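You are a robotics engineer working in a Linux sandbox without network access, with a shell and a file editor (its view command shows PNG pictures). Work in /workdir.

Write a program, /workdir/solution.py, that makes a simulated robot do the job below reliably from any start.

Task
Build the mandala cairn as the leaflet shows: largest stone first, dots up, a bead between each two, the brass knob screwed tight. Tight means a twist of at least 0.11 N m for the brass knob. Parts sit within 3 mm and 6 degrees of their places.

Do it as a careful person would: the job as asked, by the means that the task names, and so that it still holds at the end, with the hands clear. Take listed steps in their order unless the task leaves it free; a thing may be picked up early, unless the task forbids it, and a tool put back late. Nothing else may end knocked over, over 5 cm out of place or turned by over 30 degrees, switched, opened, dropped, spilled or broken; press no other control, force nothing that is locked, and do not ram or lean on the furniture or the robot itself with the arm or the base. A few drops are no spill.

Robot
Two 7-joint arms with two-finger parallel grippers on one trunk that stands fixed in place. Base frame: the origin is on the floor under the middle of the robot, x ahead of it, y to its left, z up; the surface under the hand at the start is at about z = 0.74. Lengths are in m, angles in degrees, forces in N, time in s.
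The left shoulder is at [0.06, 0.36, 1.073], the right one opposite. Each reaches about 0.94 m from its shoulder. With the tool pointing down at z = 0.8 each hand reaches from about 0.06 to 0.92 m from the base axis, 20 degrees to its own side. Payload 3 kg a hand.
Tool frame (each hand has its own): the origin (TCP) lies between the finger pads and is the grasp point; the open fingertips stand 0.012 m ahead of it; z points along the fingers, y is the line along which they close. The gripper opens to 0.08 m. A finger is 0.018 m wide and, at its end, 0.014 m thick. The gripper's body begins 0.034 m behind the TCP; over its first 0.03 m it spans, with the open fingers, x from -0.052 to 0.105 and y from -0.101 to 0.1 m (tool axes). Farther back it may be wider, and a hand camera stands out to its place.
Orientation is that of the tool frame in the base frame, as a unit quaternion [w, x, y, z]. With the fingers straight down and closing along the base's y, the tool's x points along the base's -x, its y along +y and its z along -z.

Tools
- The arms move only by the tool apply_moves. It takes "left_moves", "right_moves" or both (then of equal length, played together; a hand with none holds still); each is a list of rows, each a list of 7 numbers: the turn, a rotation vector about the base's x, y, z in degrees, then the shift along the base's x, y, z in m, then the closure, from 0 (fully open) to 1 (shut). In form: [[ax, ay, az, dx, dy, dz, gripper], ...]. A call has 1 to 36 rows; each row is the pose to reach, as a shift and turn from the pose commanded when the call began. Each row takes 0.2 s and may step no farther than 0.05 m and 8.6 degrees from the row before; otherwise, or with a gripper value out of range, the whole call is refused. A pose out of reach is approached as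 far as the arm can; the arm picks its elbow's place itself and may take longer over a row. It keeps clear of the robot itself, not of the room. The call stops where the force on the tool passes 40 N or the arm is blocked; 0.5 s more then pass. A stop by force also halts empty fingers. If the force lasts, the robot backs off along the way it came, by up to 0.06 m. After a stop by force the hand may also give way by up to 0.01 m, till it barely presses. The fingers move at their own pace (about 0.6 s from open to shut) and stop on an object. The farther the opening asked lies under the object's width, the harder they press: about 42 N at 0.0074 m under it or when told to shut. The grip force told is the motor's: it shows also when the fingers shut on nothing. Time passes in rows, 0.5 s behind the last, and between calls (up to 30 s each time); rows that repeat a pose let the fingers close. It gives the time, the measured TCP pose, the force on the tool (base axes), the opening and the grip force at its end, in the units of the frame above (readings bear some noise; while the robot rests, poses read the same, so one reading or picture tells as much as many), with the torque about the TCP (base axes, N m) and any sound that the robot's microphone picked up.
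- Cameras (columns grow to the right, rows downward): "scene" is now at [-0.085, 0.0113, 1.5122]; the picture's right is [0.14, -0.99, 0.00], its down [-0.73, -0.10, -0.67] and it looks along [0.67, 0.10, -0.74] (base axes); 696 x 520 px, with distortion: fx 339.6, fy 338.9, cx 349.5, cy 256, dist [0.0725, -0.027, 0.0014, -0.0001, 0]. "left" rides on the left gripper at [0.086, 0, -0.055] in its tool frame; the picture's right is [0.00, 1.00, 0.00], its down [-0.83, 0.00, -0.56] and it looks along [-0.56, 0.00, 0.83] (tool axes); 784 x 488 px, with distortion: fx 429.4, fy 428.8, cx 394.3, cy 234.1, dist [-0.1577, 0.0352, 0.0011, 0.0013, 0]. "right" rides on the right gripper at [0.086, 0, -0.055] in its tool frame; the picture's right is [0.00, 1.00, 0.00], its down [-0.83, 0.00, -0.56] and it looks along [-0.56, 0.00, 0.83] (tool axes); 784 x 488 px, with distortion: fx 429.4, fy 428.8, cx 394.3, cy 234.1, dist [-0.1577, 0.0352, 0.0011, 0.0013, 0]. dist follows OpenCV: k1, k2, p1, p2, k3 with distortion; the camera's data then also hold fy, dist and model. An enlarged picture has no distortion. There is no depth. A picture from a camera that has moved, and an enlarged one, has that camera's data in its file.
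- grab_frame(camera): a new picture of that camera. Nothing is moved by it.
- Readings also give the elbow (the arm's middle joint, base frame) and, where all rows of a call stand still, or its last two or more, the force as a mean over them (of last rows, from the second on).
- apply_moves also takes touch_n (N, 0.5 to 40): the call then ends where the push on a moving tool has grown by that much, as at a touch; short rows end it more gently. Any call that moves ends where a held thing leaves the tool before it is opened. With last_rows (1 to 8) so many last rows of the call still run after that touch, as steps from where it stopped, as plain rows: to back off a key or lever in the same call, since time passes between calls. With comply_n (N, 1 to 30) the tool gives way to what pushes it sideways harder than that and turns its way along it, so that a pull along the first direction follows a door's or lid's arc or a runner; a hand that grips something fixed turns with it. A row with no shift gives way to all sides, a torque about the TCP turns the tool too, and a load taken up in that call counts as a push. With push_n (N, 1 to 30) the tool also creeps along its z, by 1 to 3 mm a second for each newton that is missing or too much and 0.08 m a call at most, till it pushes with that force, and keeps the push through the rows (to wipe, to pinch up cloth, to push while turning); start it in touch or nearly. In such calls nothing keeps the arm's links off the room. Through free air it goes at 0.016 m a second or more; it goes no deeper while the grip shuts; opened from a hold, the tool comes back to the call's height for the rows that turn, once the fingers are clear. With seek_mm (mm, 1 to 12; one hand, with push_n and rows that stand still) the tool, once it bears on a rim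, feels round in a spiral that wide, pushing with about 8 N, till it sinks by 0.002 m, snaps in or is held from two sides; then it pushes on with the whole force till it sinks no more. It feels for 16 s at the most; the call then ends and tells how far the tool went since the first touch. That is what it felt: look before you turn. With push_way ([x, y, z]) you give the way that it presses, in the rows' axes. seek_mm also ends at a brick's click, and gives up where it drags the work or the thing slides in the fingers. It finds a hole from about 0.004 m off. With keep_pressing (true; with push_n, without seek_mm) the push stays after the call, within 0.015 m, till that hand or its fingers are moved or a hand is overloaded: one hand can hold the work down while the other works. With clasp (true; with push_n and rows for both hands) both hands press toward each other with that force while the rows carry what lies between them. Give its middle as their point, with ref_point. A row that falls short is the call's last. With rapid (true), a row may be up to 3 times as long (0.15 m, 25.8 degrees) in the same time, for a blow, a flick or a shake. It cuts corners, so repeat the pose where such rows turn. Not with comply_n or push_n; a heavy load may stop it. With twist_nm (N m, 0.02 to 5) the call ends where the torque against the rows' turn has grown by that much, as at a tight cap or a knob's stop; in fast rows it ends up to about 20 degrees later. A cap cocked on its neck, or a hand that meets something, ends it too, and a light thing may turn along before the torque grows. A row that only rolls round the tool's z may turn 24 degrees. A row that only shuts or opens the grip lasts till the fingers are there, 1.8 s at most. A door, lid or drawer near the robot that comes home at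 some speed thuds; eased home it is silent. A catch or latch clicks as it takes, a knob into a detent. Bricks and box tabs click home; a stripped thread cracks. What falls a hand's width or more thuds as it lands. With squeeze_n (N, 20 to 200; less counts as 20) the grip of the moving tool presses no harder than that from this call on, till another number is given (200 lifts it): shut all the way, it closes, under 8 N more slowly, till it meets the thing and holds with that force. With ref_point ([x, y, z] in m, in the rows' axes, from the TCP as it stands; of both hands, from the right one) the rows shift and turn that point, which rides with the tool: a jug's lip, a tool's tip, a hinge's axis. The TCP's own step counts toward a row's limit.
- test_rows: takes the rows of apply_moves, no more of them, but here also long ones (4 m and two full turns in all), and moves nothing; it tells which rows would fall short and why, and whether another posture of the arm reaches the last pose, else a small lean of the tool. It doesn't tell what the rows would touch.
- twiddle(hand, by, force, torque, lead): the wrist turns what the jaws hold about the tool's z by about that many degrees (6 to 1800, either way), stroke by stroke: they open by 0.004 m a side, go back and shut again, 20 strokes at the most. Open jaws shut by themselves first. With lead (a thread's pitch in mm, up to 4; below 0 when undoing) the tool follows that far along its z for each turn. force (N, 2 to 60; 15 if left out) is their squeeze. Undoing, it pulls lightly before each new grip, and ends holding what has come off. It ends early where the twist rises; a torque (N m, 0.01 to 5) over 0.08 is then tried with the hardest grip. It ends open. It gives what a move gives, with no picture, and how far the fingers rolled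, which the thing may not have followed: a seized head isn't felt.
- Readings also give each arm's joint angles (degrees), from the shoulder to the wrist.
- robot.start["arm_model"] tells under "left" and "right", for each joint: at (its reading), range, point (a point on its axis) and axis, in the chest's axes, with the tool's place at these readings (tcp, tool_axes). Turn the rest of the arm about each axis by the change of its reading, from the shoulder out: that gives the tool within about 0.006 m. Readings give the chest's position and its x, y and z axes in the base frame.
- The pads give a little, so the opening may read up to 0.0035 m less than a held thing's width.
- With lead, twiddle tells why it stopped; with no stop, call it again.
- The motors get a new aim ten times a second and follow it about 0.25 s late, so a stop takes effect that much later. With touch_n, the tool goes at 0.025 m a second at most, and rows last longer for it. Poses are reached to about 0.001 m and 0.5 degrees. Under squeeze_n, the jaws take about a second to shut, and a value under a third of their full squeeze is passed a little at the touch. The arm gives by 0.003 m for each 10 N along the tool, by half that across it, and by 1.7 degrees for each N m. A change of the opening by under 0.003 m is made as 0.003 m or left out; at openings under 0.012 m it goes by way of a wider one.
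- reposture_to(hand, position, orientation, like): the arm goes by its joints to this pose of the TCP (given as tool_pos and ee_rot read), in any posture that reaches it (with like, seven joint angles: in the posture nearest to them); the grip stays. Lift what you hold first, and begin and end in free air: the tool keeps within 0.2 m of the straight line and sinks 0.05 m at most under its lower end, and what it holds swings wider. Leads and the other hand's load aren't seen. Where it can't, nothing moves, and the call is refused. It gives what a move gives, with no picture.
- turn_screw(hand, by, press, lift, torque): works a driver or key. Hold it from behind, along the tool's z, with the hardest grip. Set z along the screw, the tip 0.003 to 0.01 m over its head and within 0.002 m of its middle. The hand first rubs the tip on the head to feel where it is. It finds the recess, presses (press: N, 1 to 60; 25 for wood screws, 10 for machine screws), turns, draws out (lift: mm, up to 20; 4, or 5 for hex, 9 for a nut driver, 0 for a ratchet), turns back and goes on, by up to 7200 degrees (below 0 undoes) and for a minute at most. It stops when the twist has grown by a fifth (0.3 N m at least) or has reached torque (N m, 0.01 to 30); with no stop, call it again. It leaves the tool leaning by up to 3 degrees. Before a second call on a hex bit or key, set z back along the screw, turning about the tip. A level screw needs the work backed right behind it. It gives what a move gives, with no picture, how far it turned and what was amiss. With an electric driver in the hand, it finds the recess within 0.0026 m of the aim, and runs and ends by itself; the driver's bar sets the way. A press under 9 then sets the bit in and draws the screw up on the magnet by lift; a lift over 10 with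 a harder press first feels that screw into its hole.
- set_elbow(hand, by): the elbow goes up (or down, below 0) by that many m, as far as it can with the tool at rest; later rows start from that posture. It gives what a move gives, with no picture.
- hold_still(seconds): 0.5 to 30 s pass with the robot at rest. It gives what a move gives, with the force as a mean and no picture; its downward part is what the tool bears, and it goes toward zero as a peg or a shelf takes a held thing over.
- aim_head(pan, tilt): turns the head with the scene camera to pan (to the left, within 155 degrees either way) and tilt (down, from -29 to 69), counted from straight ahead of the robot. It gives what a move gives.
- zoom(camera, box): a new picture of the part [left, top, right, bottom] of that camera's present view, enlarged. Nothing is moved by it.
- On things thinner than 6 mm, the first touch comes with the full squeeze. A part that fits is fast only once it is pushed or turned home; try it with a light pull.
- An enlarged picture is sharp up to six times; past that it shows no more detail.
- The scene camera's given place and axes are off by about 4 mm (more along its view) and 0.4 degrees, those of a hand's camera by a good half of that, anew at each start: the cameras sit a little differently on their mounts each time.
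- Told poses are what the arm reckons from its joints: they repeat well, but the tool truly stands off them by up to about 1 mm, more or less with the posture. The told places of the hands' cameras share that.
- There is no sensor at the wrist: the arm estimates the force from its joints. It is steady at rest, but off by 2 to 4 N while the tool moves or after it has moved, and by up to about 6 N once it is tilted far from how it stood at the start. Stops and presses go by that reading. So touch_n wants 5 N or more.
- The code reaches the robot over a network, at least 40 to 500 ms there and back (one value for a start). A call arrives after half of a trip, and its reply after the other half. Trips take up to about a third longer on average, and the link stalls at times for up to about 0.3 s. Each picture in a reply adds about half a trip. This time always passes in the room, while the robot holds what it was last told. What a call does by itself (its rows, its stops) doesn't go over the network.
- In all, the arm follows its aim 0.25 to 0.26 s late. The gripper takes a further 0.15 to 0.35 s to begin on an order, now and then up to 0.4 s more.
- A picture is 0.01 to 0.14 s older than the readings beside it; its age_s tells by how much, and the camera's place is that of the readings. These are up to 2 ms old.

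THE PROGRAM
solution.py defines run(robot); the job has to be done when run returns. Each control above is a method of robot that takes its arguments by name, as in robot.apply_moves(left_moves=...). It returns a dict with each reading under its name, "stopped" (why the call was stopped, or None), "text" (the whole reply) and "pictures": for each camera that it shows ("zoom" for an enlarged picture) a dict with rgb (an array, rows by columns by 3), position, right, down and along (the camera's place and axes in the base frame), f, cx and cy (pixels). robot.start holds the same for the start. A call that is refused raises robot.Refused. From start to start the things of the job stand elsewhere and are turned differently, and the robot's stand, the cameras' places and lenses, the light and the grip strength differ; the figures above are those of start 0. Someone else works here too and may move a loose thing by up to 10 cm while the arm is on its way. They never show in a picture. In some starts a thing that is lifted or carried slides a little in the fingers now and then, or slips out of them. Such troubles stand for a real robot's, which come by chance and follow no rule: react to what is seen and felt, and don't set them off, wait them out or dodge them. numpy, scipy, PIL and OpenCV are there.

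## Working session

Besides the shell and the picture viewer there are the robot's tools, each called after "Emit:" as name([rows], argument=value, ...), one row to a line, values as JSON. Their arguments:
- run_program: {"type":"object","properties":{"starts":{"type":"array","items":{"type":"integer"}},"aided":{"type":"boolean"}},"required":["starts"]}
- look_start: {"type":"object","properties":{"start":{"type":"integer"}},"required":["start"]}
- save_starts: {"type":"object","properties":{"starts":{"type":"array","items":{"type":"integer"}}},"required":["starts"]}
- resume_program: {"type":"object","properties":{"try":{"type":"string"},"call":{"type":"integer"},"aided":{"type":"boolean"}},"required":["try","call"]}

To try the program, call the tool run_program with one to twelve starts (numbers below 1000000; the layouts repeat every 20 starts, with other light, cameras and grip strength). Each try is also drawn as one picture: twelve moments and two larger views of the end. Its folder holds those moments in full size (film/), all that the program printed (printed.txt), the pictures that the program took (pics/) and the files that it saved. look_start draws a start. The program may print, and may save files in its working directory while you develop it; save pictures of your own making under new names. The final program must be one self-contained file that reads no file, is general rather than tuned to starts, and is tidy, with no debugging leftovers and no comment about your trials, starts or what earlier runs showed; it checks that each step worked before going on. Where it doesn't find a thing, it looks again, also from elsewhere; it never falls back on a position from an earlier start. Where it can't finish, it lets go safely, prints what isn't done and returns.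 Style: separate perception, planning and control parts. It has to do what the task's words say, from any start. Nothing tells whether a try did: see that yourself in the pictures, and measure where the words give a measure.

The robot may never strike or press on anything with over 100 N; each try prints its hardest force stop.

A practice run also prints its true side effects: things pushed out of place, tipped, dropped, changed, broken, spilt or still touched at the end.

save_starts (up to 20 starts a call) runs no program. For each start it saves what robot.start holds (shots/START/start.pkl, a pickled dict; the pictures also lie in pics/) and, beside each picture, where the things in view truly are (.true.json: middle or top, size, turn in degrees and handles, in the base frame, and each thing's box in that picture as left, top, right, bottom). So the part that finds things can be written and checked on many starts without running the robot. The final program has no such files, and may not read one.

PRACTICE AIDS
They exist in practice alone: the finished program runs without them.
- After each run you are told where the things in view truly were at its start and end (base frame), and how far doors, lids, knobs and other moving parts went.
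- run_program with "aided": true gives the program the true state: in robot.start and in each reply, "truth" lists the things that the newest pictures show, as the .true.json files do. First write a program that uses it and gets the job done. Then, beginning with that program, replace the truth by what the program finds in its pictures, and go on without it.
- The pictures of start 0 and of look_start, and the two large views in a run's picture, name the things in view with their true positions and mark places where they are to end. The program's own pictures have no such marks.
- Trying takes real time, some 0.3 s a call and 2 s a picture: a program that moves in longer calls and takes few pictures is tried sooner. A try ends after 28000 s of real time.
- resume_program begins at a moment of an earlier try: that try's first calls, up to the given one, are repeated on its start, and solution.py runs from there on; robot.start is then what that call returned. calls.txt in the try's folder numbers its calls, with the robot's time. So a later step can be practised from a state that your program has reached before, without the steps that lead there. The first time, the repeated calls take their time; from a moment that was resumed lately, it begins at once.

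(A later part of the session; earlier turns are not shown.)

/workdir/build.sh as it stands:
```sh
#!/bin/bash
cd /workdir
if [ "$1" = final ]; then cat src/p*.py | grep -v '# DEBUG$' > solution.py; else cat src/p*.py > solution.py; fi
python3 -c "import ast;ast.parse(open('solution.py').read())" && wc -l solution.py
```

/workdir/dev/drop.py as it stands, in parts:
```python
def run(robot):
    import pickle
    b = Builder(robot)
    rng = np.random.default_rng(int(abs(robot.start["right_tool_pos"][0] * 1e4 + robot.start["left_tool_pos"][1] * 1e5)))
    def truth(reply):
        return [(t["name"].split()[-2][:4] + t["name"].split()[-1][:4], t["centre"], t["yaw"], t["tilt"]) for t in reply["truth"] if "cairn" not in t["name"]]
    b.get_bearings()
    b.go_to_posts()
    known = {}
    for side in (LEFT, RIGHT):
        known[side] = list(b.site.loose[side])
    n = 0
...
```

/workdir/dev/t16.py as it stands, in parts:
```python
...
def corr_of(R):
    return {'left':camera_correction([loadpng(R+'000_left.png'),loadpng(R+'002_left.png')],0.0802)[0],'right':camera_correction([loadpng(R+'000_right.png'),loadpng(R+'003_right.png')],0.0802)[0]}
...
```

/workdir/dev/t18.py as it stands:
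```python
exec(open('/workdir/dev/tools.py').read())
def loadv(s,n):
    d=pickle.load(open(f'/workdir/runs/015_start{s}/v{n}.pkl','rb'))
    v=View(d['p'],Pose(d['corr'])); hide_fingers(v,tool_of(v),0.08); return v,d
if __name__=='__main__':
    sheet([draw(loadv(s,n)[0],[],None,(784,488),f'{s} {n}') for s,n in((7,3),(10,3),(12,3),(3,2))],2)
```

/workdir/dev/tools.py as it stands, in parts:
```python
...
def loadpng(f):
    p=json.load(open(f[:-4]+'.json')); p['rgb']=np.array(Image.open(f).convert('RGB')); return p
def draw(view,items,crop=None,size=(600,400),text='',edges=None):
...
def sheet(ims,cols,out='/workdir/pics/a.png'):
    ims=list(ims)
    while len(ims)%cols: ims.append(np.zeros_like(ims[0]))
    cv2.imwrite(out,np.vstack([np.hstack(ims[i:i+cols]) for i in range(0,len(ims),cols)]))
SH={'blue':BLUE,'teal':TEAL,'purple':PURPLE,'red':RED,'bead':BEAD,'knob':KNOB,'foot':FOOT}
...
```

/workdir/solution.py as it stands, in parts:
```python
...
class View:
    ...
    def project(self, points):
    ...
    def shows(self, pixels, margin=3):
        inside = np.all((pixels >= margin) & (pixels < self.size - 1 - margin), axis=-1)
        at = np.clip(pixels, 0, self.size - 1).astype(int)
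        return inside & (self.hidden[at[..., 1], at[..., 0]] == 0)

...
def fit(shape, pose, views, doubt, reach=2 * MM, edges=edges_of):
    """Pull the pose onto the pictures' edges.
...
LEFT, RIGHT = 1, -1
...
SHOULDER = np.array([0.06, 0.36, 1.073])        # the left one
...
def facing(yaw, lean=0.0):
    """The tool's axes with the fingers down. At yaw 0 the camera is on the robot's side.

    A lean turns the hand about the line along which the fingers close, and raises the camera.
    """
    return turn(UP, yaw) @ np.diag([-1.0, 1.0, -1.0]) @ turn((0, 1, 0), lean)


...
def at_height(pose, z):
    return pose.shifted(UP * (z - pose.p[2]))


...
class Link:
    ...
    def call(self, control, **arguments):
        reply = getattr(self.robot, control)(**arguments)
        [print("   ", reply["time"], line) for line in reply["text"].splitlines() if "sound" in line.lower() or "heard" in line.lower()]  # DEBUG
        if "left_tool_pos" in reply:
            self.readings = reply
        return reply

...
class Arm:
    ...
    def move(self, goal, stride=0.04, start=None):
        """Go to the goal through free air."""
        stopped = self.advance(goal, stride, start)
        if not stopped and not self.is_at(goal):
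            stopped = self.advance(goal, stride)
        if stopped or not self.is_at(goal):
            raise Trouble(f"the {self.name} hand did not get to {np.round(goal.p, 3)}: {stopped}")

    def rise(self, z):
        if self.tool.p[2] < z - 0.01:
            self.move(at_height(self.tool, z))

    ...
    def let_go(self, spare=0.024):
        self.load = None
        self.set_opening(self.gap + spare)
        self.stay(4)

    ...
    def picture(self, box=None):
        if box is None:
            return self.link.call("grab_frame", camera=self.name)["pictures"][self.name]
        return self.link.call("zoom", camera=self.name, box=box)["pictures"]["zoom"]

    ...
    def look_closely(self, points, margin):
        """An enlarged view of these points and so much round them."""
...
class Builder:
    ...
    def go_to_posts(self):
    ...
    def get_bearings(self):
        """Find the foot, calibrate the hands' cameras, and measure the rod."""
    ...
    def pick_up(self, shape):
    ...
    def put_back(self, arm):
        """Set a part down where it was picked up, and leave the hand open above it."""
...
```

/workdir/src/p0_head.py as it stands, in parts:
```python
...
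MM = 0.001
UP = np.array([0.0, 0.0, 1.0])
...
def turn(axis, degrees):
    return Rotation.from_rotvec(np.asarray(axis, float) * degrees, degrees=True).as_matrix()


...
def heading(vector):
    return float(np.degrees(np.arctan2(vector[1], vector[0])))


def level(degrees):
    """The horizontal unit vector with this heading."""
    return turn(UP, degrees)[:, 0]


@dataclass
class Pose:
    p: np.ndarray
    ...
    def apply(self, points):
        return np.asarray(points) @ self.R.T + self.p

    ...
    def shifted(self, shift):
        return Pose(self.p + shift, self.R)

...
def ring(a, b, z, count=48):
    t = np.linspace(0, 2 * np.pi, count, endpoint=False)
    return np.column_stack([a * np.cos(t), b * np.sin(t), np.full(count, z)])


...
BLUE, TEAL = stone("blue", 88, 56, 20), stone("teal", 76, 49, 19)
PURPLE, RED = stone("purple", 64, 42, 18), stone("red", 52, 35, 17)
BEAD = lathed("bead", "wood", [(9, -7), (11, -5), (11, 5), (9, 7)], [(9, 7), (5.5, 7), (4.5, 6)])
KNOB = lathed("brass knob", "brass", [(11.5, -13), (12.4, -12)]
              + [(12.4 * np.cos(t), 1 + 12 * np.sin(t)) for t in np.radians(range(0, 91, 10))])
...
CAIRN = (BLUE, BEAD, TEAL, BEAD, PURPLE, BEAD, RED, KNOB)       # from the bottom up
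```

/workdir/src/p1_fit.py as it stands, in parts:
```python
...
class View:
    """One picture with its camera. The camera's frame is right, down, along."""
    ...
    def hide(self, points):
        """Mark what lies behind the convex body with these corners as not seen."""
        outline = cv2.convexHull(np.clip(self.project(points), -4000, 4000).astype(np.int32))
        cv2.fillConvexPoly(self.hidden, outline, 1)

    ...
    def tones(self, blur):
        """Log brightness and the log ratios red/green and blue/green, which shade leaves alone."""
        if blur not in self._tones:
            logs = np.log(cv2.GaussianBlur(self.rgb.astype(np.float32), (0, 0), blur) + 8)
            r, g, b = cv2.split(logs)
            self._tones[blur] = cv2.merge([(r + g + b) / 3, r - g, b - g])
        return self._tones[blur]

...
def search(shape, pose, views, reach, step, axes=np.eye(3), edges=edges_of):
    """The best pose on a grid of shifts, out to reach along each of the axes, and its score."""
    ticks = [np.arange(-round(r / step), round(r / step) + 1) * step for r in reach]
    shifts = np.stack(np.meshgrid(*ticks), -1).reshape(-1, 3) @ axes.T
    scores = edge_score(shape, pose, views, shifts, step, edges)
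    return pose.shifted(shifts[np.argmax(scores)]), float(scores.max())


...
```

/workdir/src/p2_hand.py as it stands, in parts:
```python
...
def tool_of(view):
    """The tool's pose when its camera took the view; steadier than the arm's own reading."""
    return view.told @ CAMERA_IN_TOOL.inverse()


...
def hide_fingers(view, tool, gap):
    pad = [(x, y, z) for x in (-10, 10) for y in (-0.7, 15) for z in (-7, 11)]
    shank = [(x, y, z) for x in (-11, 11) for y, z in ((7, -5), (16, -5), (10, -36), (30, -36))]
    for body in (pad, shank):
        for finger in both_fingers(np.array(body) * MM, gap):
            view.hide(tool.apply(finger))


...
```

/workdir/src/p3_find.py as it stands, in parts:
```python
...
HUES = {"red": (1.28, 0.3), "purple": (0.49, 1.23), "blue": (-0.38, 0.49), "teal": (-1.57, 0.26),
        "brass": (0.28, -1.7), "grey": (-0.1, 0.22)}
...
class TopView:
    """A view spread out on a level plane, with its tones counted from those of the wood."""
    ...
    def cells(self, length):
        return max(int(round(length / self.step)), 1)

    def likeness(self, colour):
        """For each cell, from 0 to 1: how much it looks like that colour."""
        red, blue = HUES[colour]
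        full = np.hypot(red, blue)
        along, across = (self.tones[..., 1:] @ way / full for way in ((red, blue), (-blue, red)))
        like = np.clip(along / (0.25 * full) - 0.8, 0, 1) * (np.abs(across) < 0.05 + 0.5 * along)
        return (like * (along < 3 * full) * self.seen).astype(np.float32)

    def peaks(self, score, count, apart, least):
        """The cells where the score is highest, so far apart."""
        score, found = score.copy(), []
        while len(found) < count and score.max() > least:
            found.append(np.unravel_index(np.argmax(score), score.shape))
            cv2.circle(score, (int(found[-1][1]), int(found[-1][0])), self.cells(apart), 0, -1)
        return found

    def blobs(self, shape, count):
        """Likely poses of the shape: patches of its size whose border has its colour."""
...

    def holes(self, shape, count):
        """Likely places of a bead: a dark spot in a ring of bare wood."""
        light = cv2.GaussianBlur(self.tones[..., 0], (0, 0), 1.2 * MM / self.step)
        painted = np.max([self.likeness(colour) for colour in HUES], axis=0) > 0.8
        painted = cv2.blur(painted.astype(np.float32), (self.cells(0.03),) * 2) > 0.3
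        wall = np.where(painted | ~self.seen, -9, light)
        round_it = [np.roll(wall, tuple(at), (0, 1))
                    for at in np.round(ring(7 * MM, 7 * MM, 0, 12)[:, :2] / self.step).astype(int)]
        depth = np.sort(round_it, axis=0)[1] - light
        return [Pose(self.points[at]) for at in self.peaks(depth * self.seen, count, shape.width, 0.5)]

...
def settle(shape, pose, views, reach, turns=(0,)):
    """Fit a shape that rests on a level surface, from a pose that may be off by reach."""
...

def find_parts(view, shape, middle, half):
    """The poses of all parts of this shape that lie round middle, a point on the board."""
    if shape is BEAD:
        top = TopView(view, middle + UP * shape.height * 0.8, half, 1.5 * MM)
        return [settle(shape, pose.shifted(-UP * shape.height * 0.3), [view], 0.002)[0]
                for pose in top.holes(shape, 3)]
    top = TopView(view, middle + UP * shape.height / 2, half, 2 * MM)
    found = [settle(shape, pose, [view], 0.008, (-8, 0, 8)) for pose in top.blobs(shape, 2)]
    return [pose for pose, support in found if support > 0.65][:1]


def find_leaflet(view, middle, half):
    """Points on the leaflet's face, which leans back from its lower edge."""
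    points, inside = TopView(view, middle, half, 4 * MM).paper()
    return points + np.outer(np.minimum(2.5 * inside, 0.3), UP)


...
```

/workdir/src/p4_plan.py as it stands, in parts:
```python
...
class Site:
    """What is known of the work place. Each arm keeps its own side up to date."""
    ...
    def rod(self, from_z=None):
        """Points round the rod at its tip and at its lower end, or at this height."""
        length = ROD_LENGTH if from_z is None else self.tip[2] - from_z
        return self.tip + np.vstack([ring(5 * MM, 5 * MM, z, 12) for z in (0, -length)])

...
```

View /workdir/pics/a.png

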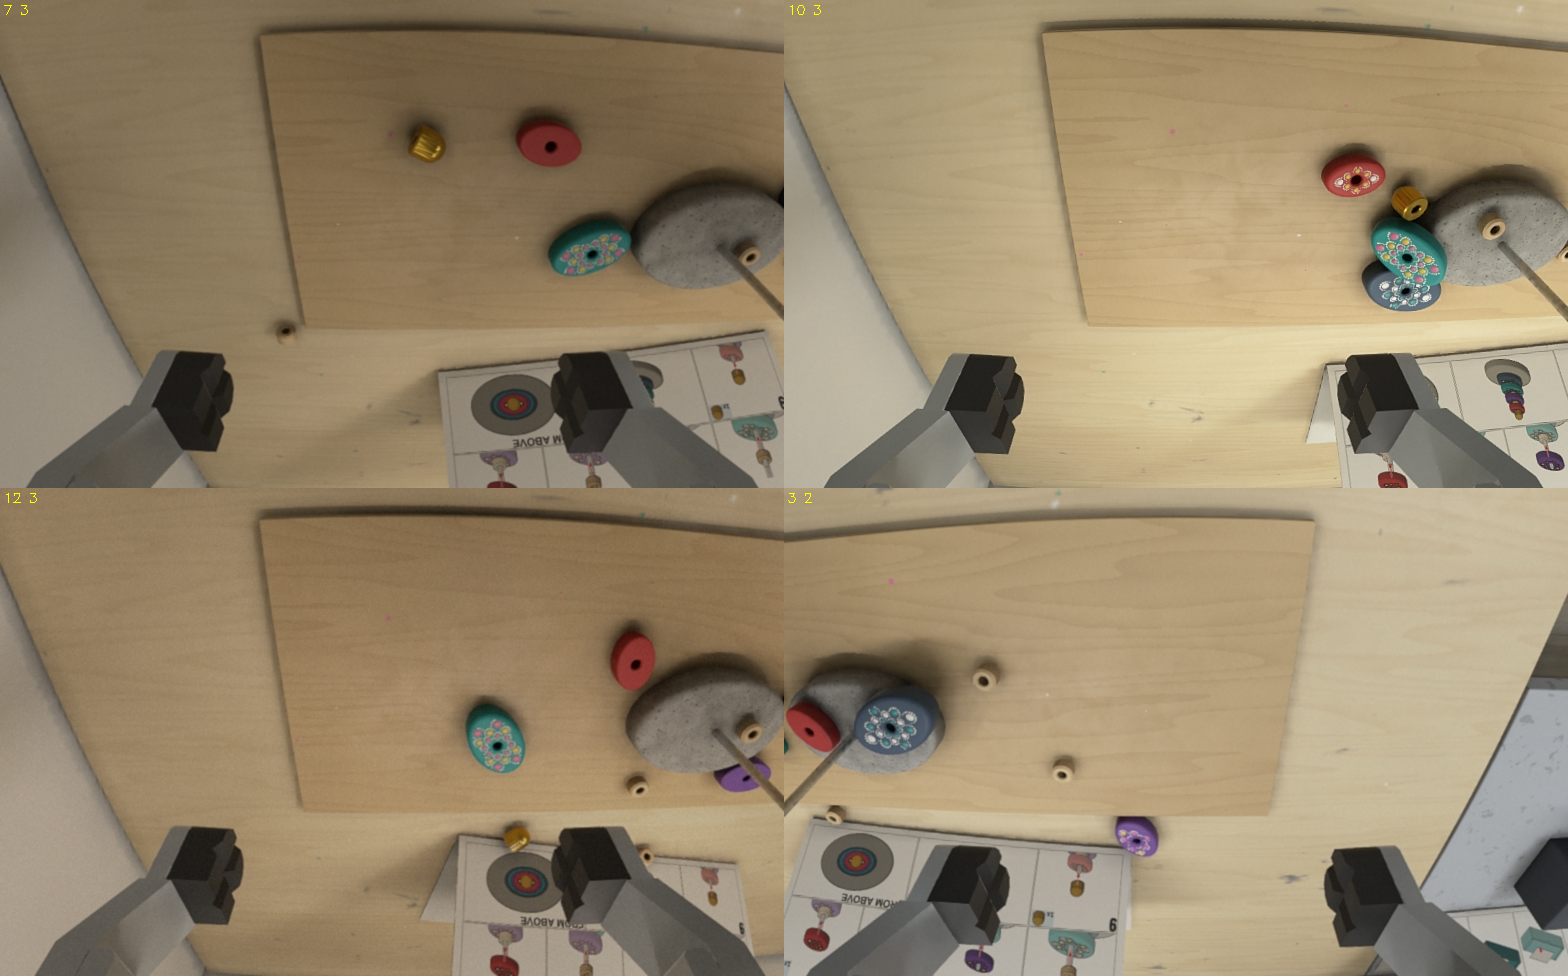

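```bash
cd /workdir && cat > dev/t22.py <<'E'
exec(open('/workdir/dev/t18.py').read().split("if __name__")[0])
def holes2(self, shape, count, win, thr):
    light = cv2.GaussianBlur(self.tones[..., 0], (0, 0), 1.2 * MM / self.step)
    painted = np.max([self.likeness(colour) for colour in HUES], axis=0) > 0.8
    painted = cv2.blur(painted.astype(np.float32), (self.cells(win),) * 2) > thr
    wall = np.where(painted | ~self.seen, -9, light)
    round_it = [np.roll(wall, tuple(at), (0, 1)) for at in np.round(ring(7 * MM, 7 * MM, 0, 12)[:, :2] / self.step).astype(int)]
    depth = np.sort(round_it, axis=0)[1] - light
    return [(Pose(self.points[at]),depth[at]) for at in self.peaks(depth * self.seen, count, shape.width, 0.4)]
for win,thr in ((0.0015,0.5),(0.0045,0.5)):
  print(win)
  for s in (1,2,3,7,10,12):
    for n in range(0,4):
        v,d=loadv(s,n); out=[]
        base=d['foot']-UP*0.014
        beads=[np.array(t['centre']) for t in d['truth'] if 'bead' in t['name']]
        top=TopView(v,base+UP*(0.028+0.0112),(0.13,0.13),1.5*MM)
        for pose,depth in holes2(top,BEAD,5,win,thr):
            p,sup=settle(BEAD,pose.shifted(-UP*0.0042),[v],0.002)
            l=(p.p-base)
            if np.hypot(l[0]/0.055,l[1]/0.08)>1: continue
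            e=min([np.linalg.norm(b-p.p) for b in beads]+[1])
            out.append(f"{'OK' if e<0.005 else 'FALSE'} d{depth:.2f} s{sup:.2f}")
        nb=sum(abs(b[2]-base[2]-0.035)<0.003 for b in beads)
        if nb or out: print(' ',s,n,nb,out,end=';')
  print()
E
python3 dev/t22.py
```

```text
0.0015
  1 0 1 ['OK d1.05 s0.84'];  1 1 1 ['OK d1.39 s0.81'];  1 2 1 ['OK d1.05 s0.83'];  1 3 1 ['OK d1.37 s0.84'];  2 0 1 [];  2 1 1 [];  2 2 1 [];  2 3 1 [];  3 0 1 ['OK d1.09 s0.72'];  3 1 1 ['OK d1.35 s0.83'];  7 0 1 ['OK d0.90 s0.83', 'FALSE d0.86 s0.69'];  7 1 1 ['OK d1.30 s0.73'];  7 2 1 ['OK d0.85 s0.84'];  7 3 1 ['OK d1.24 s0.71'];  10 0 1 ['FALSE d1.00 s0.64'];  10 1 1 ['OK d1.55 s0.88'];  10 2 1 ['FALSE d1.00 s0.82'];  10 3 1 ['OK d1.51 s0.88'];  12 0 2 ['OK d1.11 s0.87', 'OK d1.07 s0.71'];  12 1 2 ['OK d1.32 s0.84', 'OK d1.20 s0.79'];  12 2 1 ['OK d1.11 s0.86'];  12 3 1 ['OK d1.23 s0.82'];
0.0045
  1 0 1 ['OK d1.05 s0.84'];  1 1 1 ['OK d1.39 s0.81'];  1 2 1 ['OK d1.05 s0.83'];  1 3 1 ['OK d1.37 s0.84'];  2 0 1 [];  2 1 1 [];  2 2 1 [];  2 3 1 [];  3 0 1 ['OK d1.09 s0.72'];  3 1 1 ['OK d1.35 s0.83'];  7 0 1 ['OK d0.90 s0.83', 'FALSE d0.86 s0.69'];  7 1 1 ['OK d1.30 s0.73'];  7 2 1 ['OK d0.85 s0.84'];  7 3 1 ['OK d1.24 s0.71'];  10 0 1 ['FALSE d1.00 s0.64'];  10 1 1 ['OK d1.55 s0.88'];  10 2 1 ['FALSE d1.00 s0.82'];  10 3 1 ['OK d1.51 s0.88'];  12 0 2 ['OK d1.11 s0.87', 'OK d1.07 s0.71'];  12 1 2 ['OK d1.32 s0.84', 'OK d1.20 s0.79'];  12 2 1 ['OK d1.11 s0.86'];  12 3 1 ['OK d1.23 s0.82'];
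```

```bash
cd /workdir && cat dev/t16.py | head -30; ls runs/014_start20/pics | head -30 | tr '\n' ' '; cat runs/014_start20/pics/$(ls runs/014_start20/pics | grep json | head -4 | tail -1); head -12 runs/014_start20/printed.txt | cut -c1-200
```

```text
exec(open('/workdir/dev/tools.py').read())
def corr_of(R):
    return {'left':camera_correction([loadpng(R+'000_left.png'),loadpng(R+'002_left.png')],0.0802)[0],'right':camera_correction([loadpng(R+'000_right.png'),loadpng(R+'003_right.png')],0.0802)[0]}
def rod_pairs(R,tip):
    hand='left'; out=[]; prev=None
    for f in sorted(glob.glob(R+'*.png')):
        if 'left' in f: hand='left'
        if 'right' in f: hand='right'
        if 'zoom' not in f: continue
        j=json.load(open(f[:-4]+'.json')); j['rgb']=np.zeros((4,4,3),np.uint8); t=tool_of(View(j))
        if np.linalg.norm((t.p-tip)[:2])>0.03 and t.p[2]>0.9:
            if prev: out.append((hand,prev,f)); prev=None
            else: prev=f
    return out
if __name__=='__main__':
  ims=[]
  for s,tip in((46,[0.7125,-0.041,0.9063]),(35,[0.712,-0.092,0.9063])):
    R=f'/workdir/runs/014_start{s}/pics/'; C=corr_of(R); tip=np.array(tip)
    P=rod_pairs(R,tip)
    h,a,b=P[5 if s==46 else 6]
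    vs=[]
    for f in(a,b):
        v=View(loadpng(f),C[h]); hide_fingers(v,tool_of(v),0.0413); vs.append(v)
    t,sup=find_tip(vs,tip); print(a,t,sup)
    for v in vs: ims.append(draw(v,[(ROD_END,Pose(t-UP*0.008)),(ROD_END,Pose(tip-UP*0.008))],None,(700,436),'rod %.2f'%sup))
  sheet(ims,2)
000_left.json 000_left.png 000_right.json 000_right.png 000_scene.json 000_scene.png 002_left.json 002_left.png 003_right.json 003_right.png 006_zoom.json 006_zoom.png 008_zoom.json 008_zoom.png 010_left.json 010_left.png 013_left.json 013_left.png 016_left.json 016_left.png 024_zoom.json 024_zoom.png 027_zoom.json 027_zoom.png 029_zoom.json 029_zoom.png 033_zoom.json 033_zoom.png 034_left.json 034_left.png {"position": [0.4095, 0.4096, 1.0737], "right": [0.0008, 1.0, 0.0009], "down": [0.8272, -0.0011, 0.562], "along": [0.562, 0.0003, -0.8272], "f": 429.4, "cx": 394.3, "cy": 234.1, "fy": 428.8, "dist": [-0.1577, 0.0352, 0.0011, 0.0013, 0], "model": "radial", "age_s": 0.102}   9.6 s  rod [0.6124 0.1086 0.9065] support 0.98
  12.1 s  foot [0.6124 0.1086 0.7635] 89.6 close (array([0.6117, 0.1085, 0.7622]), 89.88792849814457)
  15.8 s  take blue stone [0.544 0.306 0.759] 136 with left yaw -44 opening 0.080 width 0.056 room 0.038
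  33.9 s  rod [0.6125 0.1087 0.9062] support 0.94
  36.2 s  held blue stone [0.6 0.1 5.4] at [0.6121 0.109  0.9349] yaw 0.2 abs 0.3 tilt 0.1 support 0.84 gap 0.0558
  42.4 s  in [0.6126 0.1082 0.8753] short 0.0001 None F [-1.2, -0.5, -0.6]
  42.4 s  held blue stone [0.6 0.1 5.3] at [0.6126 0.1085 0.8699] yaw 0.3 abs -1.4 tilt 1.9 support 0.90 gap 0.0558
  49.9 s  seated blue stone [-0.3 -0.1 -1.8] yaw 0.1 support 0.92
  49.9 s  the blue stone is on the rod
  53.6 s  take bead [0.543 0.388 0.756] -0 with left yaw -60 opening 0.046 width 0.022 room 0.024
  72.2 s  rod [0.6125 0.1086 0.9063] support 0.96
  74.7 s  held bead [0.5 0.1 7.9] at [0.6122 0.1089 0.9322] yaw -0.0 abs -0.1 tilt 0.4 support 1.00 gap 0.0211
```

```bash
cd /workdir && cat > dev/t23.py <<'E'
exec(open('/workdir/dev/t16.py').read().split("if __name__")[0])
exec(open('/workdir/dev/t22.py').read().split("\n",1)[1].split("for win")[0])
def run_views(s,run='014'):
    """non-zoom hand pictures with their tool poses"""
    R=f'/workdir/runs/{run}_start{s}/pics/'; C=corr_of(R)
    for f in sorted(glob.glob(R+'*.png')):
        h='left' if 'left' in f else 'right' if 'right' in f else None
        if not h or '000_' in f: continue
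        v=View(loadpng(f),C[h]); t=tool_of(v); hide_fingers(v,t,0.08)
        yield f,h,v,t
if __name__=='__main__':
  import re
  for s in (20,21,23,24,25,27,29,30,31,35,39,46):
    txt=open(f'/workdir/runs/014_start{s}/printed.txt').read()
    foot=np.array([float(x) for x in re.search(r'foot \[(.*?)\]',txt).group(1).split()]); base=foot-UP*0.014
    out=[]
    for f,h,v,t in run_views(s):
        side=1 if h=='left' else -1
        if abs(t.p[2]-1.019)<0.006: middle,half=base+[-0.02,0.22*side,0],(0.17,0.24)
        elif t.p[2]<0.83: middle,half=np.append(t.p[:2],base[2]),(0.09,0.09)
        else: continue
        top=TopView(v,middle+UP*0.0112,half,1.5*MM)
        a=[p.p for p in top.holes(BEAD,3)]
        for p,d in holes2(top,BEAD,5,0.0045,0.5):
            if d>0.5 and min([np.linalg.norm(p.p-q) for q in a]+[1])>0.004 and np.linalg.norm((p.p-base)[:2])>0.11:
                out.append(f"{f[-13:-4]} z{t.p[2]:.2f} d{d:.2f} s{settle(BEAD,p.shifted(-UP*0.0042),[v],0.002)[1]:.2f}")
    print(s,len(out),out[:4])
E
python3 dev/t23.py
```

```text
20 3 ['072_right z1.02 d1.83 s0.53', '101_right z1.02 d1.53 s0.44', '180_right z1.02 d1.86 s0.48']
21 3 ['070_right z1.02 d1.63 s0.58', '098_right z1.02 d1.60 s0.54', '193_right z1.02 d1.66 s0.56']
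23 4 ['003_right z1.02 d1.69 s0.53', '070_right z1.02 d1.54 s0.54', '098_right z1.02 d1.79 s0.49', '177_right z1.02 d1.77 s0.53']
24 5 ['003_right z1.02 d1.27 s0.59', '079_right z1.02 d1.52 s0.52', '106_right z1.02 d1.51 s0.47', '114_right z1.02 d1.30 s0.60']
25 4 ['003_right z1.02 d1.72 s0.54', '078_right z1.02 d1.75 s0.53', '106_right z1.02 d1.70 s0.51', '187_right z1.02 d1.69 s0.51']
27 3 ['081_right z1.02 d1.50 s0.43', '197_right z1.02 d1.48 s0.58', '200_right z0.81 d0.90 s0.00']
29 6 ['003_right z1.02 d1.52 s0.58', '070_right z1.02 d1.38 s0.55', '086_right z1.02 d1.52 s0.56', '095_right z1.02 d1.56 s0.52']
30 3 ['071_right z1.02 d1.65 s0.54', '107_right z1.02 d1.76 s0.57', '186_right z1.02 d1.67 s0.53']
31 4 ['003_right z1.02 d1.58 s0.52', '069_right z1.02 d1.71 s0.55', '097_right z1.02 d1.47 s0.53', '176_right z1.02 d1.59 s0.54']
35 1 ['073_right z1.02 d1.39 s0.49']
39 4 ['003_right z1.02 d1.67 s0.49', '071_right z1.02 d1.70 s0.42', '099_right z1.02 d1.74 s0.48', '178_right z1.02 d1.73 s0.51']
46 48 ['003_right z1.02 d1.60 s0.51', '071_right z1.02 d1.74 s0.51', '100_right z1.02 d1.77 s0.51', '148_right z1.02 d1.73 s0.53']
```

```bash
cd /workdir && python3 - <<'E'
import re
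def sub(path, old, new, count=1):
    s=open(path).read(); assert old in s, (path, old[:60]); open(path,'w').write(s.replace(old,new,count))
f='src/p3_find.py'
sub(f,'''    def holes(self, shape, count):
        """Likely places of a bead: a dark spot in a ring of bare wood."""''','''    def holes(self, shape, count, bare):
        """Likely places of a bead: a dark spot in a ring of wood that is unpainted over this width."""''')
sub(f,'(self.cells(0.03),) * 2) > 0.3','(self.cells(bare),) * 2) > 0.3')
s=open(f).read()
a=s.index('def find_parts('); b=s.index('def find_leaflet(')
s=s[:a]+'''def sightings(view, shape, middle, half, bare=0.03):
    """What looks like this shape on the level ground round middle: poses with their support."""
    if shape is BEAD:
        top = TopView(view, middle + UP * shape.height * 0.8, half, 1.5 * MM)
        return [settle(shape, pose.shifted(-UP * shape.height * 0.3), [view], 0.002)
                for pose in top.holes(shape, 4, bare)]
    top = TopView(view, middle + UP * shape.height / 2, half, 2 * MM)
    return [settle(shape, pose, [view], 0.008, (-8, 0, 8)) for pose in top.blobs(shape, 2)]


def find_parts(view, shape, middle, half):
    """The poses of all parts of this shape that lie flat round middle, a point on the board."""
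    found = sightings(view, shape, middle, half)
    return [pose for pose, support in found if shape is BEAD or support > 0.65][:CAIRN.count(shape)]


def shows_dots(view, shape, pose):
    """Whether the face that a stone turns upward is the painted one."""
    rings = [ring(share * shape.length / 2, share * shape.width / 2, shape.height / 2, 40)
             for share in np.linspace(0.35, 0.7, 8)]
    pixels = view.project(pose.apply(rings))
    tones = cv2.remap(view.tones(1.0), pixels.astype(np.float32), None, cv2.INTER_LINEAR)
    steps = np.linalg.norm(tones - np.roll(tones, 1, axis=1), axis=-1)[view.shows(pixels)]
    return np.count_nonzero(steps > 0.08) >= 0.2 * len(steps)


def rests(shape, yaw):
    """The ways in which a part can come to lie, the usual ones first."""
    if shape is BEAD:
        return [np.eye(3)]
    if shape is KNOB:
        return [np.eye(3), UPSIDE_DOWN] + [turn(level(way), 90) for way in range(0, 360, 45)]
    flat = [turn(UP, yaw + by) for by in (0, -15, 15)]
    return flat + [turn(level(way), 25) @ flat[0] for way in range(0, 360, 45)]


def find_fallen(views, shape, rough):
    """A part near this rough pose, on whatever it lies and whichever way up, from two close views."""
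    best, most = None, 0.65
    for axes in rests(shape, rough.yaw):
        pose, _ = search(shape, Pose(rough.p, axes), views, [0.014] * 3, 2 * MM)
        pose, support = fit(shape, pose, views, [0.004] * 3 + [10] * 3, 3.5 * MM)
        if support > most:
            best, most = pose, support + 0.03
    if best and not shape.is_round and not all(shows_dots(view, shape, best) for view in views):
        return Pose(best.p, best.R @ UPSIDE_DOWN)
    return best


'''+s[b:]
open(f,'w').write(s)

sub('src/p0_head.py','''@dataclass
class Pose:''','''UPSIDE_DOWN = turn((1, 0, 0), 180)


@dataclass
class Pose:''')
E
cat > dev/drop2.py <<'E'


def run(robot):
    import pickle
    b = Builder(robot)
    rng = np.random.default_rng(int(abs(robot.start["right_tool_pos"][0] * 1e4 + robot.start["left_tool_pos"][1] * 1e5)))
    b.get_bearings()
    b.go_to_posts()
    known = {side: list(b.site.loose[side]) for side in (LEFT, RIGHT)}
    site = b.site
    for shape in (KNOB, RED, PURPLE, TEAL, BEAD):
        side, part = next((side, part) for side in known for part in known[side] if part.shape is shape)
        arm = b.arms[side]
        try:
            b.search_for = lambda shape: (arm, part)
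            b.pick_up(shape)
            if shape is BEAD or rng.random() < 0.3:
                way = level(90 * side + rng.uniform(-90, 90))
                goal = Pose(site.base + way * rng.uniform(0.03, 0.085) + UP * 0.175, facing(-60 * side))
                arm.move(goal)
            else:
                spot = site.base + [rng.uniform(-0.13, 0.0), side * rng.uniform(0.12, 0.3), 0.2]
                arm.move(Pose(spot, facing(60 * side)))
                arm.move(Pose(spot - UP * 0.1, facing(60 * side, 85)))
            arm.let_go()
            arm.rise(site.travel_z)
        except Trouble as t:
            print("trouble", t)
            b.put_back(arm)
        b.go_to_posts()
    truth = None
    posts = {}
    for side, arm in b.arms.items():
        r = b.link.call("grab_frame", camera=arm.name)
        posts[side] = (r["pictures"][arm.name], r["truth"])
    out = dict(posts=posts, corr={side: arm.correction.p for side, arm in b.arms.items()}, foot=(site.foot.p, site.foot.R), close=[])
    seen = []
    for side, arm in b.arms.items():
        for t in posts[side][1]:
            c = np.array(t["centre"])
            if "cairn" in t["name"] or (c[1] - site.base[1]) * side < 0 or c[2] < 0.7:
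                continue
            shape = next(s for s in CAIRN if s.name.split()[0] in t["name"])
            if t["tilt"] < 3 and abs(c[2] - shape.height / 2 - 0.749) < 0.002 and rng.random() < 0.6:
                continue
            rough = c + rng.uniform(-0.006, 0.006, 3)
            axes = facing(heading(rough - SHOULDER * [1, side, 1]))
            pics = []
            try:
                for y in (-0.06, 0.06):
                    arm.move(at_height(Pose(rough + axes @ [0.05, y, 0], axes), site.travel_z))
                    arm.view_of = lambda picture: picture
                    pics.append(arm.look_closely(rough + shape.hull, 0.025))
                out["close"].append(dict(pics=pics, truth=t, side=side, rough=rough))
            except Trouble as e:
                print(e)
        b.go_to_posts()
    pickle.dump(out, open("fallen.pkl", "wb"))
E
./build.sh final; cat dev/drop2.py >> solution.py
```

```text
1247 solution.py
```

Emit:
run_program(starts=[1,2,3,4,5,7,8,9], aided=true)

```text
start 1: the program ran to its end; ended at 134 s after 84 calls; force stops 0; side effects: none; picture: runs/018_start1/film.png
truly, at the start (base frame, m): drilled blue stone middle [0.553, 0.199, 0.759], turned -15.0 degrees; wooden bead middle [0.641, 0.184, 0.756], turned -80.0 degrees; drilled teal stone middle [0.643, -0.271, 0.758], turned 10.0 degrees; wooden bead middle [0.641, -0.166, 0.756], turned -141.0 degrees; drilled purple stone middle [0.627, 0.286, 0.758], turned 80.0 degrees; wooden bead middle [0.543, 0.289, 0.756], turned -90.0 degrees; drilled red stone middle [0.553, -0.181, 0.757], turned -10.0 degrees; brass knob middle [0.543, -0.271, 0.762], turned -90.0 degrees; cairn foot middle [0.613, 0.009, 0.827], turned -90.0 degrees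; cairn work board middle [0.593, 0.009, 0.744], turned -90.0 degrees; cairn leaflet middle [0.874, -0.027, 0.873], turned -87.0 degrees
truly, at the end (base frame, m): drilled blue stone middle [0.553, 0.199, 0.759], turned -15.0 degrees; wooden bead middle [0.641, 0.184, 0.756], turned -80.0 degrees; drilled teal stone middle [0.541, -0.23, 0.758], turned 125.0 degrees; wooden bead middle [0.641, -0.166, 0.756], turned -141.0 degrees; drilled purple stone middle [0.506, 0.074, 0.758], turned 19.0 degrees; wooden bead middle [0.579, 0.019, 0.784], turned -90.0 degrees; drilled red stone middle [0.569, -0.303, 0.757], turned 125.0 degrees; brass knob middle [0.585, -0.349, 0.762], turned -106.0 degrees; cairn foot middle [0.613, 0.009, 0.827], turned -90.0 degrees; cairn work board middle [0.593, 0.009, 0.744], turned -90.0 degrees
trouble the brass knob is no longer where it lay

start 2: the program ran to its end; ended at 139 s after 87 calls; force stops 0; side effects: none; picture: runs/018_start2/film.png
truly, at the start (base frame, m): drilled blue stone middle [0.503, 0.199, 0.759], turned -15.0 degrees; wooden bead middle [0.622, 0.185, 0.756], turned 180.0 degrees; drilled teal stone middle [0.593, -0.271, 0.758], turned 10.0 degrees; wooden bead middle [0.603, -0.181, 0.756], turned -90.0 degrees; drilled purple stone middle [0.593, 0.289, 0.758], turned 5.0 degrees; wooden bead middle [0.493, 0.289, 0.756], turned -90.0 degrees; drilled red stone middle [0.516, -0.162, 0.757], turned -63.0 degrees; brass knob middle [0.493, -0.271, 0.762], turned -90.0 degrees; cairn foot middle [0.563, 0.009, 0.827], turned -90.0 degrees; cairn work board middle [0.543, 0.009, 0.744], turned -90.0 degrees
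truly, at the end (base frame, m): drilled blue stone middle [0.503, 0.199, 0.759], turned -15.0 degrees; wooden bead middle [0.622, 0.185, 0.756], turned 180.0 degrees; drilled teal stone middle [0.499, -0.057, 0.772], turned 66.0 degrees; wooden bead middle [0.603, -0.181, 0.756], turned -90.0 degrees; drilled purple stone middle [0.483, 0.337, 0.758], turned -128.0 degrees; wooden bead middle [0.624, 0.053, 0.76], turned 16.0 degrees; drilled red stone middle [0.541, -0.101, 0.757], turned -69.0 degrees; brass knob middle [0.595, -0.005, 0.79], turned -90.0 degrees; cairn foot middle [0.563, 0.009, 0.827], turned -90.0 degrees; cairn work board middle [0.543, 0.009, 0.744], turned -90.0 degrees
trouble the red stone is no longer where it lay

start 3: the program ran to its end; ended at 152 s after 94 calls; force stops 0; side effects: none; picture: runs/018_start3/film.png
truly, at the start (base frame, m): drilled blue stone middle [0.553, 0.249, 0.759], turned -15.0 degrees; wooden bead middle [0.64, 0.231, 0.756], turned -137.0 degrees; drilled teal stone middle [0.643, -0.221, 0.758], turned 10.0 degrees; wooden bead middle [0.653, -0.131, 0.756], turned -90.0 degrees; drilled purple stone middle [0.643, 0.339, 0.758], turned 5.0 degrees; wooden bead middle [0.528, 0.324, 0.756], turned -109.0 degrees; drilled red stone middle [0.553, -0.131, 0.757], turned -10.0 degrees; brass knob middle [0.535, -0.234, 0.762], turned -32.0 degrees; cairn foot middle [0.613, 0.059, 0.827], turned -90.0 degrees; cairn work board middle [0.593, 0.059, 0.744], turned -90.0 degrees
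truly, at the end (base frame, m): drilled blue stone middle [0.553, 0.249, 0.759], turned -15.0 degrees; wooden bead middle [0.64, 0.231, 0.756], turned -136.0 degrees; drilled teal stone middle [0.518, -0.195, 0.758], turned 161.0 degrees; wooden bead middle [0.653, -0.131, 0.756], turned -90.0 degrees; drilled purple stone middle [0.621, 0.353, 0.758], turned -119.0 degrees; wooden bead middle [0.606, 0.092, 0.784], turned -110.0 degrees; drilled red stone middle [0.669, -0.005, 0.757], turned 60.0 degrees; brass knob middle [0.593, -0.183, 0.762], turned -153.0 degrees; cairn foot middle [0.613, 0.059, 0.827], turned -90.0 degrees; cairn work board middle [0.593, 0.059, 0.744], turned -90.0 degrees

start 4: the program ran to its end; ended at 125 s after 82 calls; force stops 0; side effects: none; picture: runs/018_start4/film.png
truly, at the start (base frame, m): drilled blue stone middle [0.603, 0.199, 0.759], turned -15.0 degrees; wooden bead middle [0.703, 0.199, 0.756], turned -90.0 degrees; drilled teal stone middle [0.693, -0.271, 0.758], turned 10.0 degrees; wooden bead middle [0.703, -0.181, 0.756], turned -90.0 degrees; drilled purple stone middle [0.689, 0.298, 0.758], turned -5.0 degrees; wooden bead middle [0.593, 0.289, 0.756], turned -90.0 degrees; drilled red stone middle [0.603, -0.181, 0.757], turned -10.0 degrees; brass knob middle [0.593, -0.271, 0.762], turned -90.0 degrees; cairn foot middle [0.663, 0.009, 0.827], turned -90.0 degrees; cairn work board middle [0.643, 0.009, 0.744], turned -90.0 degrees
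truly, at the end (base frame, m): drilled blue stone middle [0.603, 0.199, 0.759], turned -15.0 degrees; wooden bead middle [0.703, 0.199, 0.756], turned -90.0 degrees; drilled teal stone middle [0.676, -0.198, 0.773], turned -162.0 degrees; wooden bead middle [0.769, -0.15, 0.756], turned -47.0 degrees; drilled purple stone middle [0.618, 0.327, 0.758], turned -5.0 degrees; wooden bead middle [0.593, 0.289, 0.756], turned -90.0 degrees; drilled red stone middle [0.611, -0.297, 0.757], turned 151.0 degrees; brass knob middle [0.701, -0.426, 0.753], turned 136.0 degrees; cairn foot middle [0.663, 0.009, 0.827], turned -90.0 degrees; cairn work board middle [0.643, 0.009, 0.744], turned -90.0 degrees
trouble the purple stone is no longer where it lay
trouble the fingers met something over the bead

start 5: the program ran to its end; ended at 118 s after 67 calls; force stops 0; side effects: cairn bead2 on the floor; picture: runs/018_start5/film.png
truly, at the start (base frame, m): drilled blue stone middle [0.553, 0.149, 0.759], turned -15.0 degrees; wooden bead middle [0.653, 0.149, 0.756], turned -90.0 degrees; drilled teal stone middle [0.643, -0.321, 0.758], turned 10.0 degrees; wooden bead middle [0.66, -0.248, 0.756], turned 141.0 degrees; drilled purple stone middle [0.643, 0.239, 0.758], turned 5.0 degrees; wooden bead middle [0.543, 0.239, 0.756], turned -90.0 degrees; drilled red stone middle [0.562, -0.231, 0.757], turned -14.0 degrees; brass knob middle [0.543, -0.321, 0.762], turned -90.0 degrees; cairn foot middle [0.613, -0.041, 0.827], turned -90.0 degrees; cairn work board middle [0.593, -0.041, 0.744], turned -90.0 degrees
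truly, at the end (base frame, m):

start 7: the program ran to its end; ended at 144 s after 81 calls; force stops 0; side effects: none; picture: runs/018_start7/film.png
truly, at the start (base frame, m): drilled blue stone middle [0.588, 0.213, 0.759], turned -97.0 degrees; wooden bead middle [0.684, 0.2, 0.756], turned -55.0 degrees; drilled teal stone middle [0.682, -0.256, 0.758], turned -69.0 degrees; wooden bead middle [0.703, -0.181, 0.756], turned -90.0 degrees; drilled purple stone middle [0.693, 0.289, 0.758], turned 5.0 degrees; wooden bead middle [0.593, 0.289, 0.756], turned -90.0 degrees; drilled red stone middle [0.603, -0.181, 0.757], turned -10.0 degrees; brass knob middle [0.593, -0.271, 0.762], turned -90.0 degrees; cairn foot middle [0.663, 0.009, 0.827], turned -90.0 degrees; cairn work board middle [0.643, 0.009, 0.744], turned -90.0 degrees
truly, at the end (base frame, m): drilled blue stone middle [0.588, 0.213, 0.759], turned -97.0 degrees; wooden bead middle [0.684, 0.2, 0.756], turned -55.0 degrees; drilled teal stone middle [0.682, -0.256, 0.758], turned -69.0 degrees; wooden bead middle [0.744, -0.234, 0.756], turned -128.0 degrees; drilled purple stone middle [0.668, 0.25, 0.758], turned -122.0 degrees; wooden bead middle [0.694, 0.022, 0.784], turned -89.0 degrees; drilled red stone middle [0.571, -0.194, 0.757], turned 121.0 degrees; brass knob middle [1.038, -0.526, 0.753], turned -51.0 degrees; cairn foot middle [0.663, 0.009, 0.827], turned -90.0 degrees; cairn work board middle [0.643, 0.009, 0.744], turned -90.0 degrees
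trouble the fingers met something over the teal stone
the right hand did not get to [ 0.984 -0.573  0.957]: None

start 8: the program ran to its end; ended at 139 s after 84 calls; force stops 0; side effects: none; picture: runs/018_start8/film.png
truly, at the start (base frame, m): drilled blue stone middle [0.553, 0.099, 0.759], turned -15.0 degrees; wooden bead middle [0.653, 0.099, 0.756], turned -90.0 degrees; drilled teal stone middle [0.625, -0.367, 0.758], turned 89.0 degrees; wooden bead middle [0.653, -0.281, 0.756], turned -90.0 degrees; drilled purple stone middle [0.643, 0.189, 0.758], turned 5.0 degrees; wooden bead middle [0.536, 0.183, 0.756], turned -2.0 degrees; drilled red stone middle [0.553, -0.281, 0.757], turned -10.0 degrees; brass knob middle [0.543, -0.371, 0.762], turned -90.0 degrees; cairn foot middle [0.613, -0.091, 0.827], turned -90.0 degrees; cairn work board middle [0.593, -0.091, 0.744], turned -90.0 degrees; cairn leaflet middle [0.881, -0.038, 0.873], turned -95.0 degrees
truly, at the end (base frame, m): drilled blue stone middle [0.553, 0.099, 0.759], turned -15.0 degrees; wooden bead middle [0.653, 0.099, 0.756], turned -90.0 degrees; drilled teal stone middle [0.568, -0.423, 0.758], turned 94.0 degrees; wooden bead middle [0.653, -0.281, 0.756], turned -90.0 degrees; drilled purple stone middle [0.745, 0.488, 0.749], turned -64.0 degrees; wooden bead middle [0.646, -0.063, 0.784], turned -2.0 degrees; drilled red stone middle [0.521, -0.344, 0.757], turned 117.0 degrees; brass knob middle [0.517, -0.446, 0.762], turned -161.0 degrees; cairn foot middle [0.613, -0.091, 0.827], turned -90.0 degrees; cairn work board middle [0.593, -0.091, 0.744], turned -90.0 degrees
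trouble the teal stone is no longer where it lay

start 9: the program ran to its end; ended at 166 s after 88 calls; force stops 0; side effects: none; picture: runs/018_start9/film.png
truly, at the start (base frame, m): drilled blue stone middle [0.603, 0.199, 0.759], turned -15.0 degrees; wooden bead middle [0.703, 0.199, 0.756], turned -90.0 degrees; drilled teal stone middle [0.693, -0.271, 0.758], turned 10.0 degrees; wooden bead middle [0.712, -0.195, 0.756], turned 52.0 degrees; drilled purple stone middle [0.693, 0.289, 0.758], turned 5.0 degrees; wooden bead middle [0.593, 0.289, 0.756], turned -90.0 degrees; drilled red stone middle [0.603, -0.181, 0.757], turned -10.0 degrees; brass knob middle [0.583, -0.289, 0.762], turned 69.0 degrees; cairn foot middle [0.663, 0.009, 0.827], turned -90.0 degrees; cairn work board middle [0.643, 0.009, 0.744], turned -90.0 degrees
truly, at the end (base frame, m): drilled blue stone middle [0.602, 0.198, 0.759], turned -16.0 degrees; wooden bead middle [0.704, 0.202, 0.756], turned -89.0 degrees; drilled teal stone middle [0.694, -0.276, 0.758], turned 10.0 degrees; wooden bead middle [0.712, -0.195, 0.756], turned 52.0 degrees; drilled purple stone middle [0.651, 0.257, 0.758], turned -109.0 degrees; wooden bead middle [0.701, 0.175, 0.756], turned 55.0 degrees; drilled red stone middle [0.572, -0.26, 0.757], turned 151.0 degrees; brass knob middle [0.589, -0.03, 0.762], turned 72.0 degrees; cairn foot middle [0.663, 0.009, 0.827], turned -90.0 degrees; cairn work board middle [0.643, 0.009, 0.744], turned -90.0 degrees
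trouble the teal stone slipped out of the fingers
```

```bash
cd /workdir && ./build.sh && cat > dev/t24.py <<'E'
exec(open('/workdir/dev/tools.py').read())
def shape_of(t): return next(s for k,s in SH.items() if k in t['name'])
def fallen(s): return pickle.load(open(f'/workdir/runs/018_start{s}/fallen.pkl','rb'))
def vw(p,c):
    v=View(p,Pose(c)); hide_fingers(v,tool_of(v),0.08); return v
if __name__=='__main__':
  ims=[]
  for s in (1,2,3,4,5,7,8,9):
    d=fallen(s); site=Site(Pose(*d['foot']))
    for c in d['close']:
        t=c['truth']; sh=shape_of(t); vs=[vw(p,d['corr'][c['side']]) for p in c['pics']]
        for v in vs: v.hide(site.rod())
        t0=time.time()
        pose=find_fallen(vs,sh,Pose(c['rough'],turn(UP,t['yaw']+8)))
        dz=(t['centre'][2]-sh.height/2-0.749)*1e3
        if pose is None: print(s,sh.name,'true tilt',t['tilt'],'dz %.0f'%dz,'NONE'); pose=Pose(np.array(t['centre']))
        else: print(s,sh.name,'true tilt',t['tilt'],'dz %.0f'%dz,'| tilt %.0f'%pose.tilt,np.round((pose.p-t['centre'])*1e3,1),'sup %.2f'%fit(sh,pose,vs,[1e-4]*3+[0]*3,3.5*MM)[1],'%.1fs'%(time.time()-t0))
        if t['tilt']>3 and (sh is KNOB or t['tilt']<175): ims+= [draw(v,[(sh,pose)],1.6,(300,240),f"{s} {t['tilt']} {pose.tilt:.0f}") for v in vs]
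  sheet(ims,6)
E
python3 dev/t24.py
```

```text
1256 solution.py
1 blue stone true tilt 0 dz 0 | tilt 1 [ 1.2  0.6 -0.2] sup 0.84 2.0s
1 purple stone true tilt 180 dz 0 | tilt 179 [1.3 0.1 1.3] sup 0.83 2.0s
1 bead true tilt 0 dz 28 | tilt 1 [ 1.  -0.4  0.1] sup 0.91 0.5s
1 teal stone true tilt 180 dz -0 | tilt 179 [ 0.6 -0.6  2.3] sup 0.71 2.1s
1 red stone true tilt 180 dz -0 | tilt 178 [ 0.3 -0.2  1.3] sup 0.92 2.0s
2 bead true tilt 0 dz 0 | tilt 1 [-0.7  0.  -0.1] sup 0.96 0.5s
2 purple stone true tilt 180 dz 0 | tilt 179 [-0.8 -0.4  0.5] sup 0.95 2.0s
2 bead true tilt 90 dz 4 NONE
2 teal stone true tilt 26 dz 14 | tilt 23 [-0.2 -0.2 -0.1] sup 0.68 2.0s
2 red stone true tilt 0 dz -0 | tilt 4 [-0.3 -1.5  1. ] sup 0.68 2.2s
2 brass knob true tilt 0 dz 28 NONE
3 blue stone true tilt 0 dz 0 | tilt 1 [-0.4 -0.6 -1.3] sup 0.89 2.0s
3 purple stone true tilt 180 dz 0 | tilt 178 [-0.1 -0.5  0.3] sup 0.98 2.1s
3 bead true tilt 0 dz 28 | tilt 1 [-1.2 -0.4  0.7] sup 0.94 0.5s
3 teal stone true tilt 180 dz -0 | tilt 179 [-0.6  0.5  1.1] sup 0.92 2.2s
3 red stone true tilt 0 dz -0 | tilt 2 [-0.3  0.  -1. ] sup 0.73 2.2s
3 brass knob true tilt 90 dz 0 | tilt 87 [-0.4  0.2 -1.3] sup 0.77 1.5s
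4 purple stone true tilt 0 dz 0 | tilt 1 [-1.2  0.2 -0.7] sup 0.93 2.1s
4 bead true tilt 0 dz 0 | tilt 1 [-1.7  0.8  0.8] sup 0.94 0.5s
4 teal stone true tilt 90 dz 15 NONE
4 red stone true tilt 180 dz -0 | tilt 178 [0.9 1.8 2. ] sup 0.78 2.0s
4 brass knob true tilt 0 dz -9 | tilt 1 [1.7 1.  1.4] sup 0.82 1.5s
7 purple stone true tilt 180 dz 0 | tilt 178 [ 0.1 -1.8  0.5] sup 0.71 2.1s
7 bead true tilt 0 dz 28 | tilt 1 [ 0.4 -1.5  0.5] sup 0.93 0.5s
7 red stone true tilt 180 dz -0 | tilt 179 [0.2 0.6 1.2] sup 0.71 2.0s
8 blue stone true tilt 0 dz 0 | tilt 2 [ 1.5 -0.1 -0.4] sup 0.79 2.1s
8 purple stone true tilt 0 dz -9 | tilt 2 [ 1.3  0.5 -0.8] sup 0.80 2.1s
8 bead true tilt 0 dz 28 | tilt 1 [ 0.7 -0.4  1.1] sup 0.92 0.5s
8 red stone true tilt 180 dz -0 | tilt 178 [1.  0.3 1.7] sup 0.93 1.9s
8 brass knob true tilt 90 dz 0 | tilt 93 [ 1.9 -0.  -1.6] sup 0.81 1.6s
9 purple stone true tilt 180 dz 0 | tilt 178 [-0.3 -0.4  0.7] sup 0.78 2.0s
9 bead true tilt 180 dz 0 | tilt 3 [-2.4  0.2  2.5] sup 0.82 0.5s
9 teal stone true tilt 0 dz -0 | tilt 1 [ 1.6 -0.1  0.4] sup 0.85 1.9s
9 bead true tilt 0 dz 0 NONE
9 red stone true tilt 0 dz -0 | tilt 2 [1.5 0.4 0.6] sup 0.95 2.0s
```

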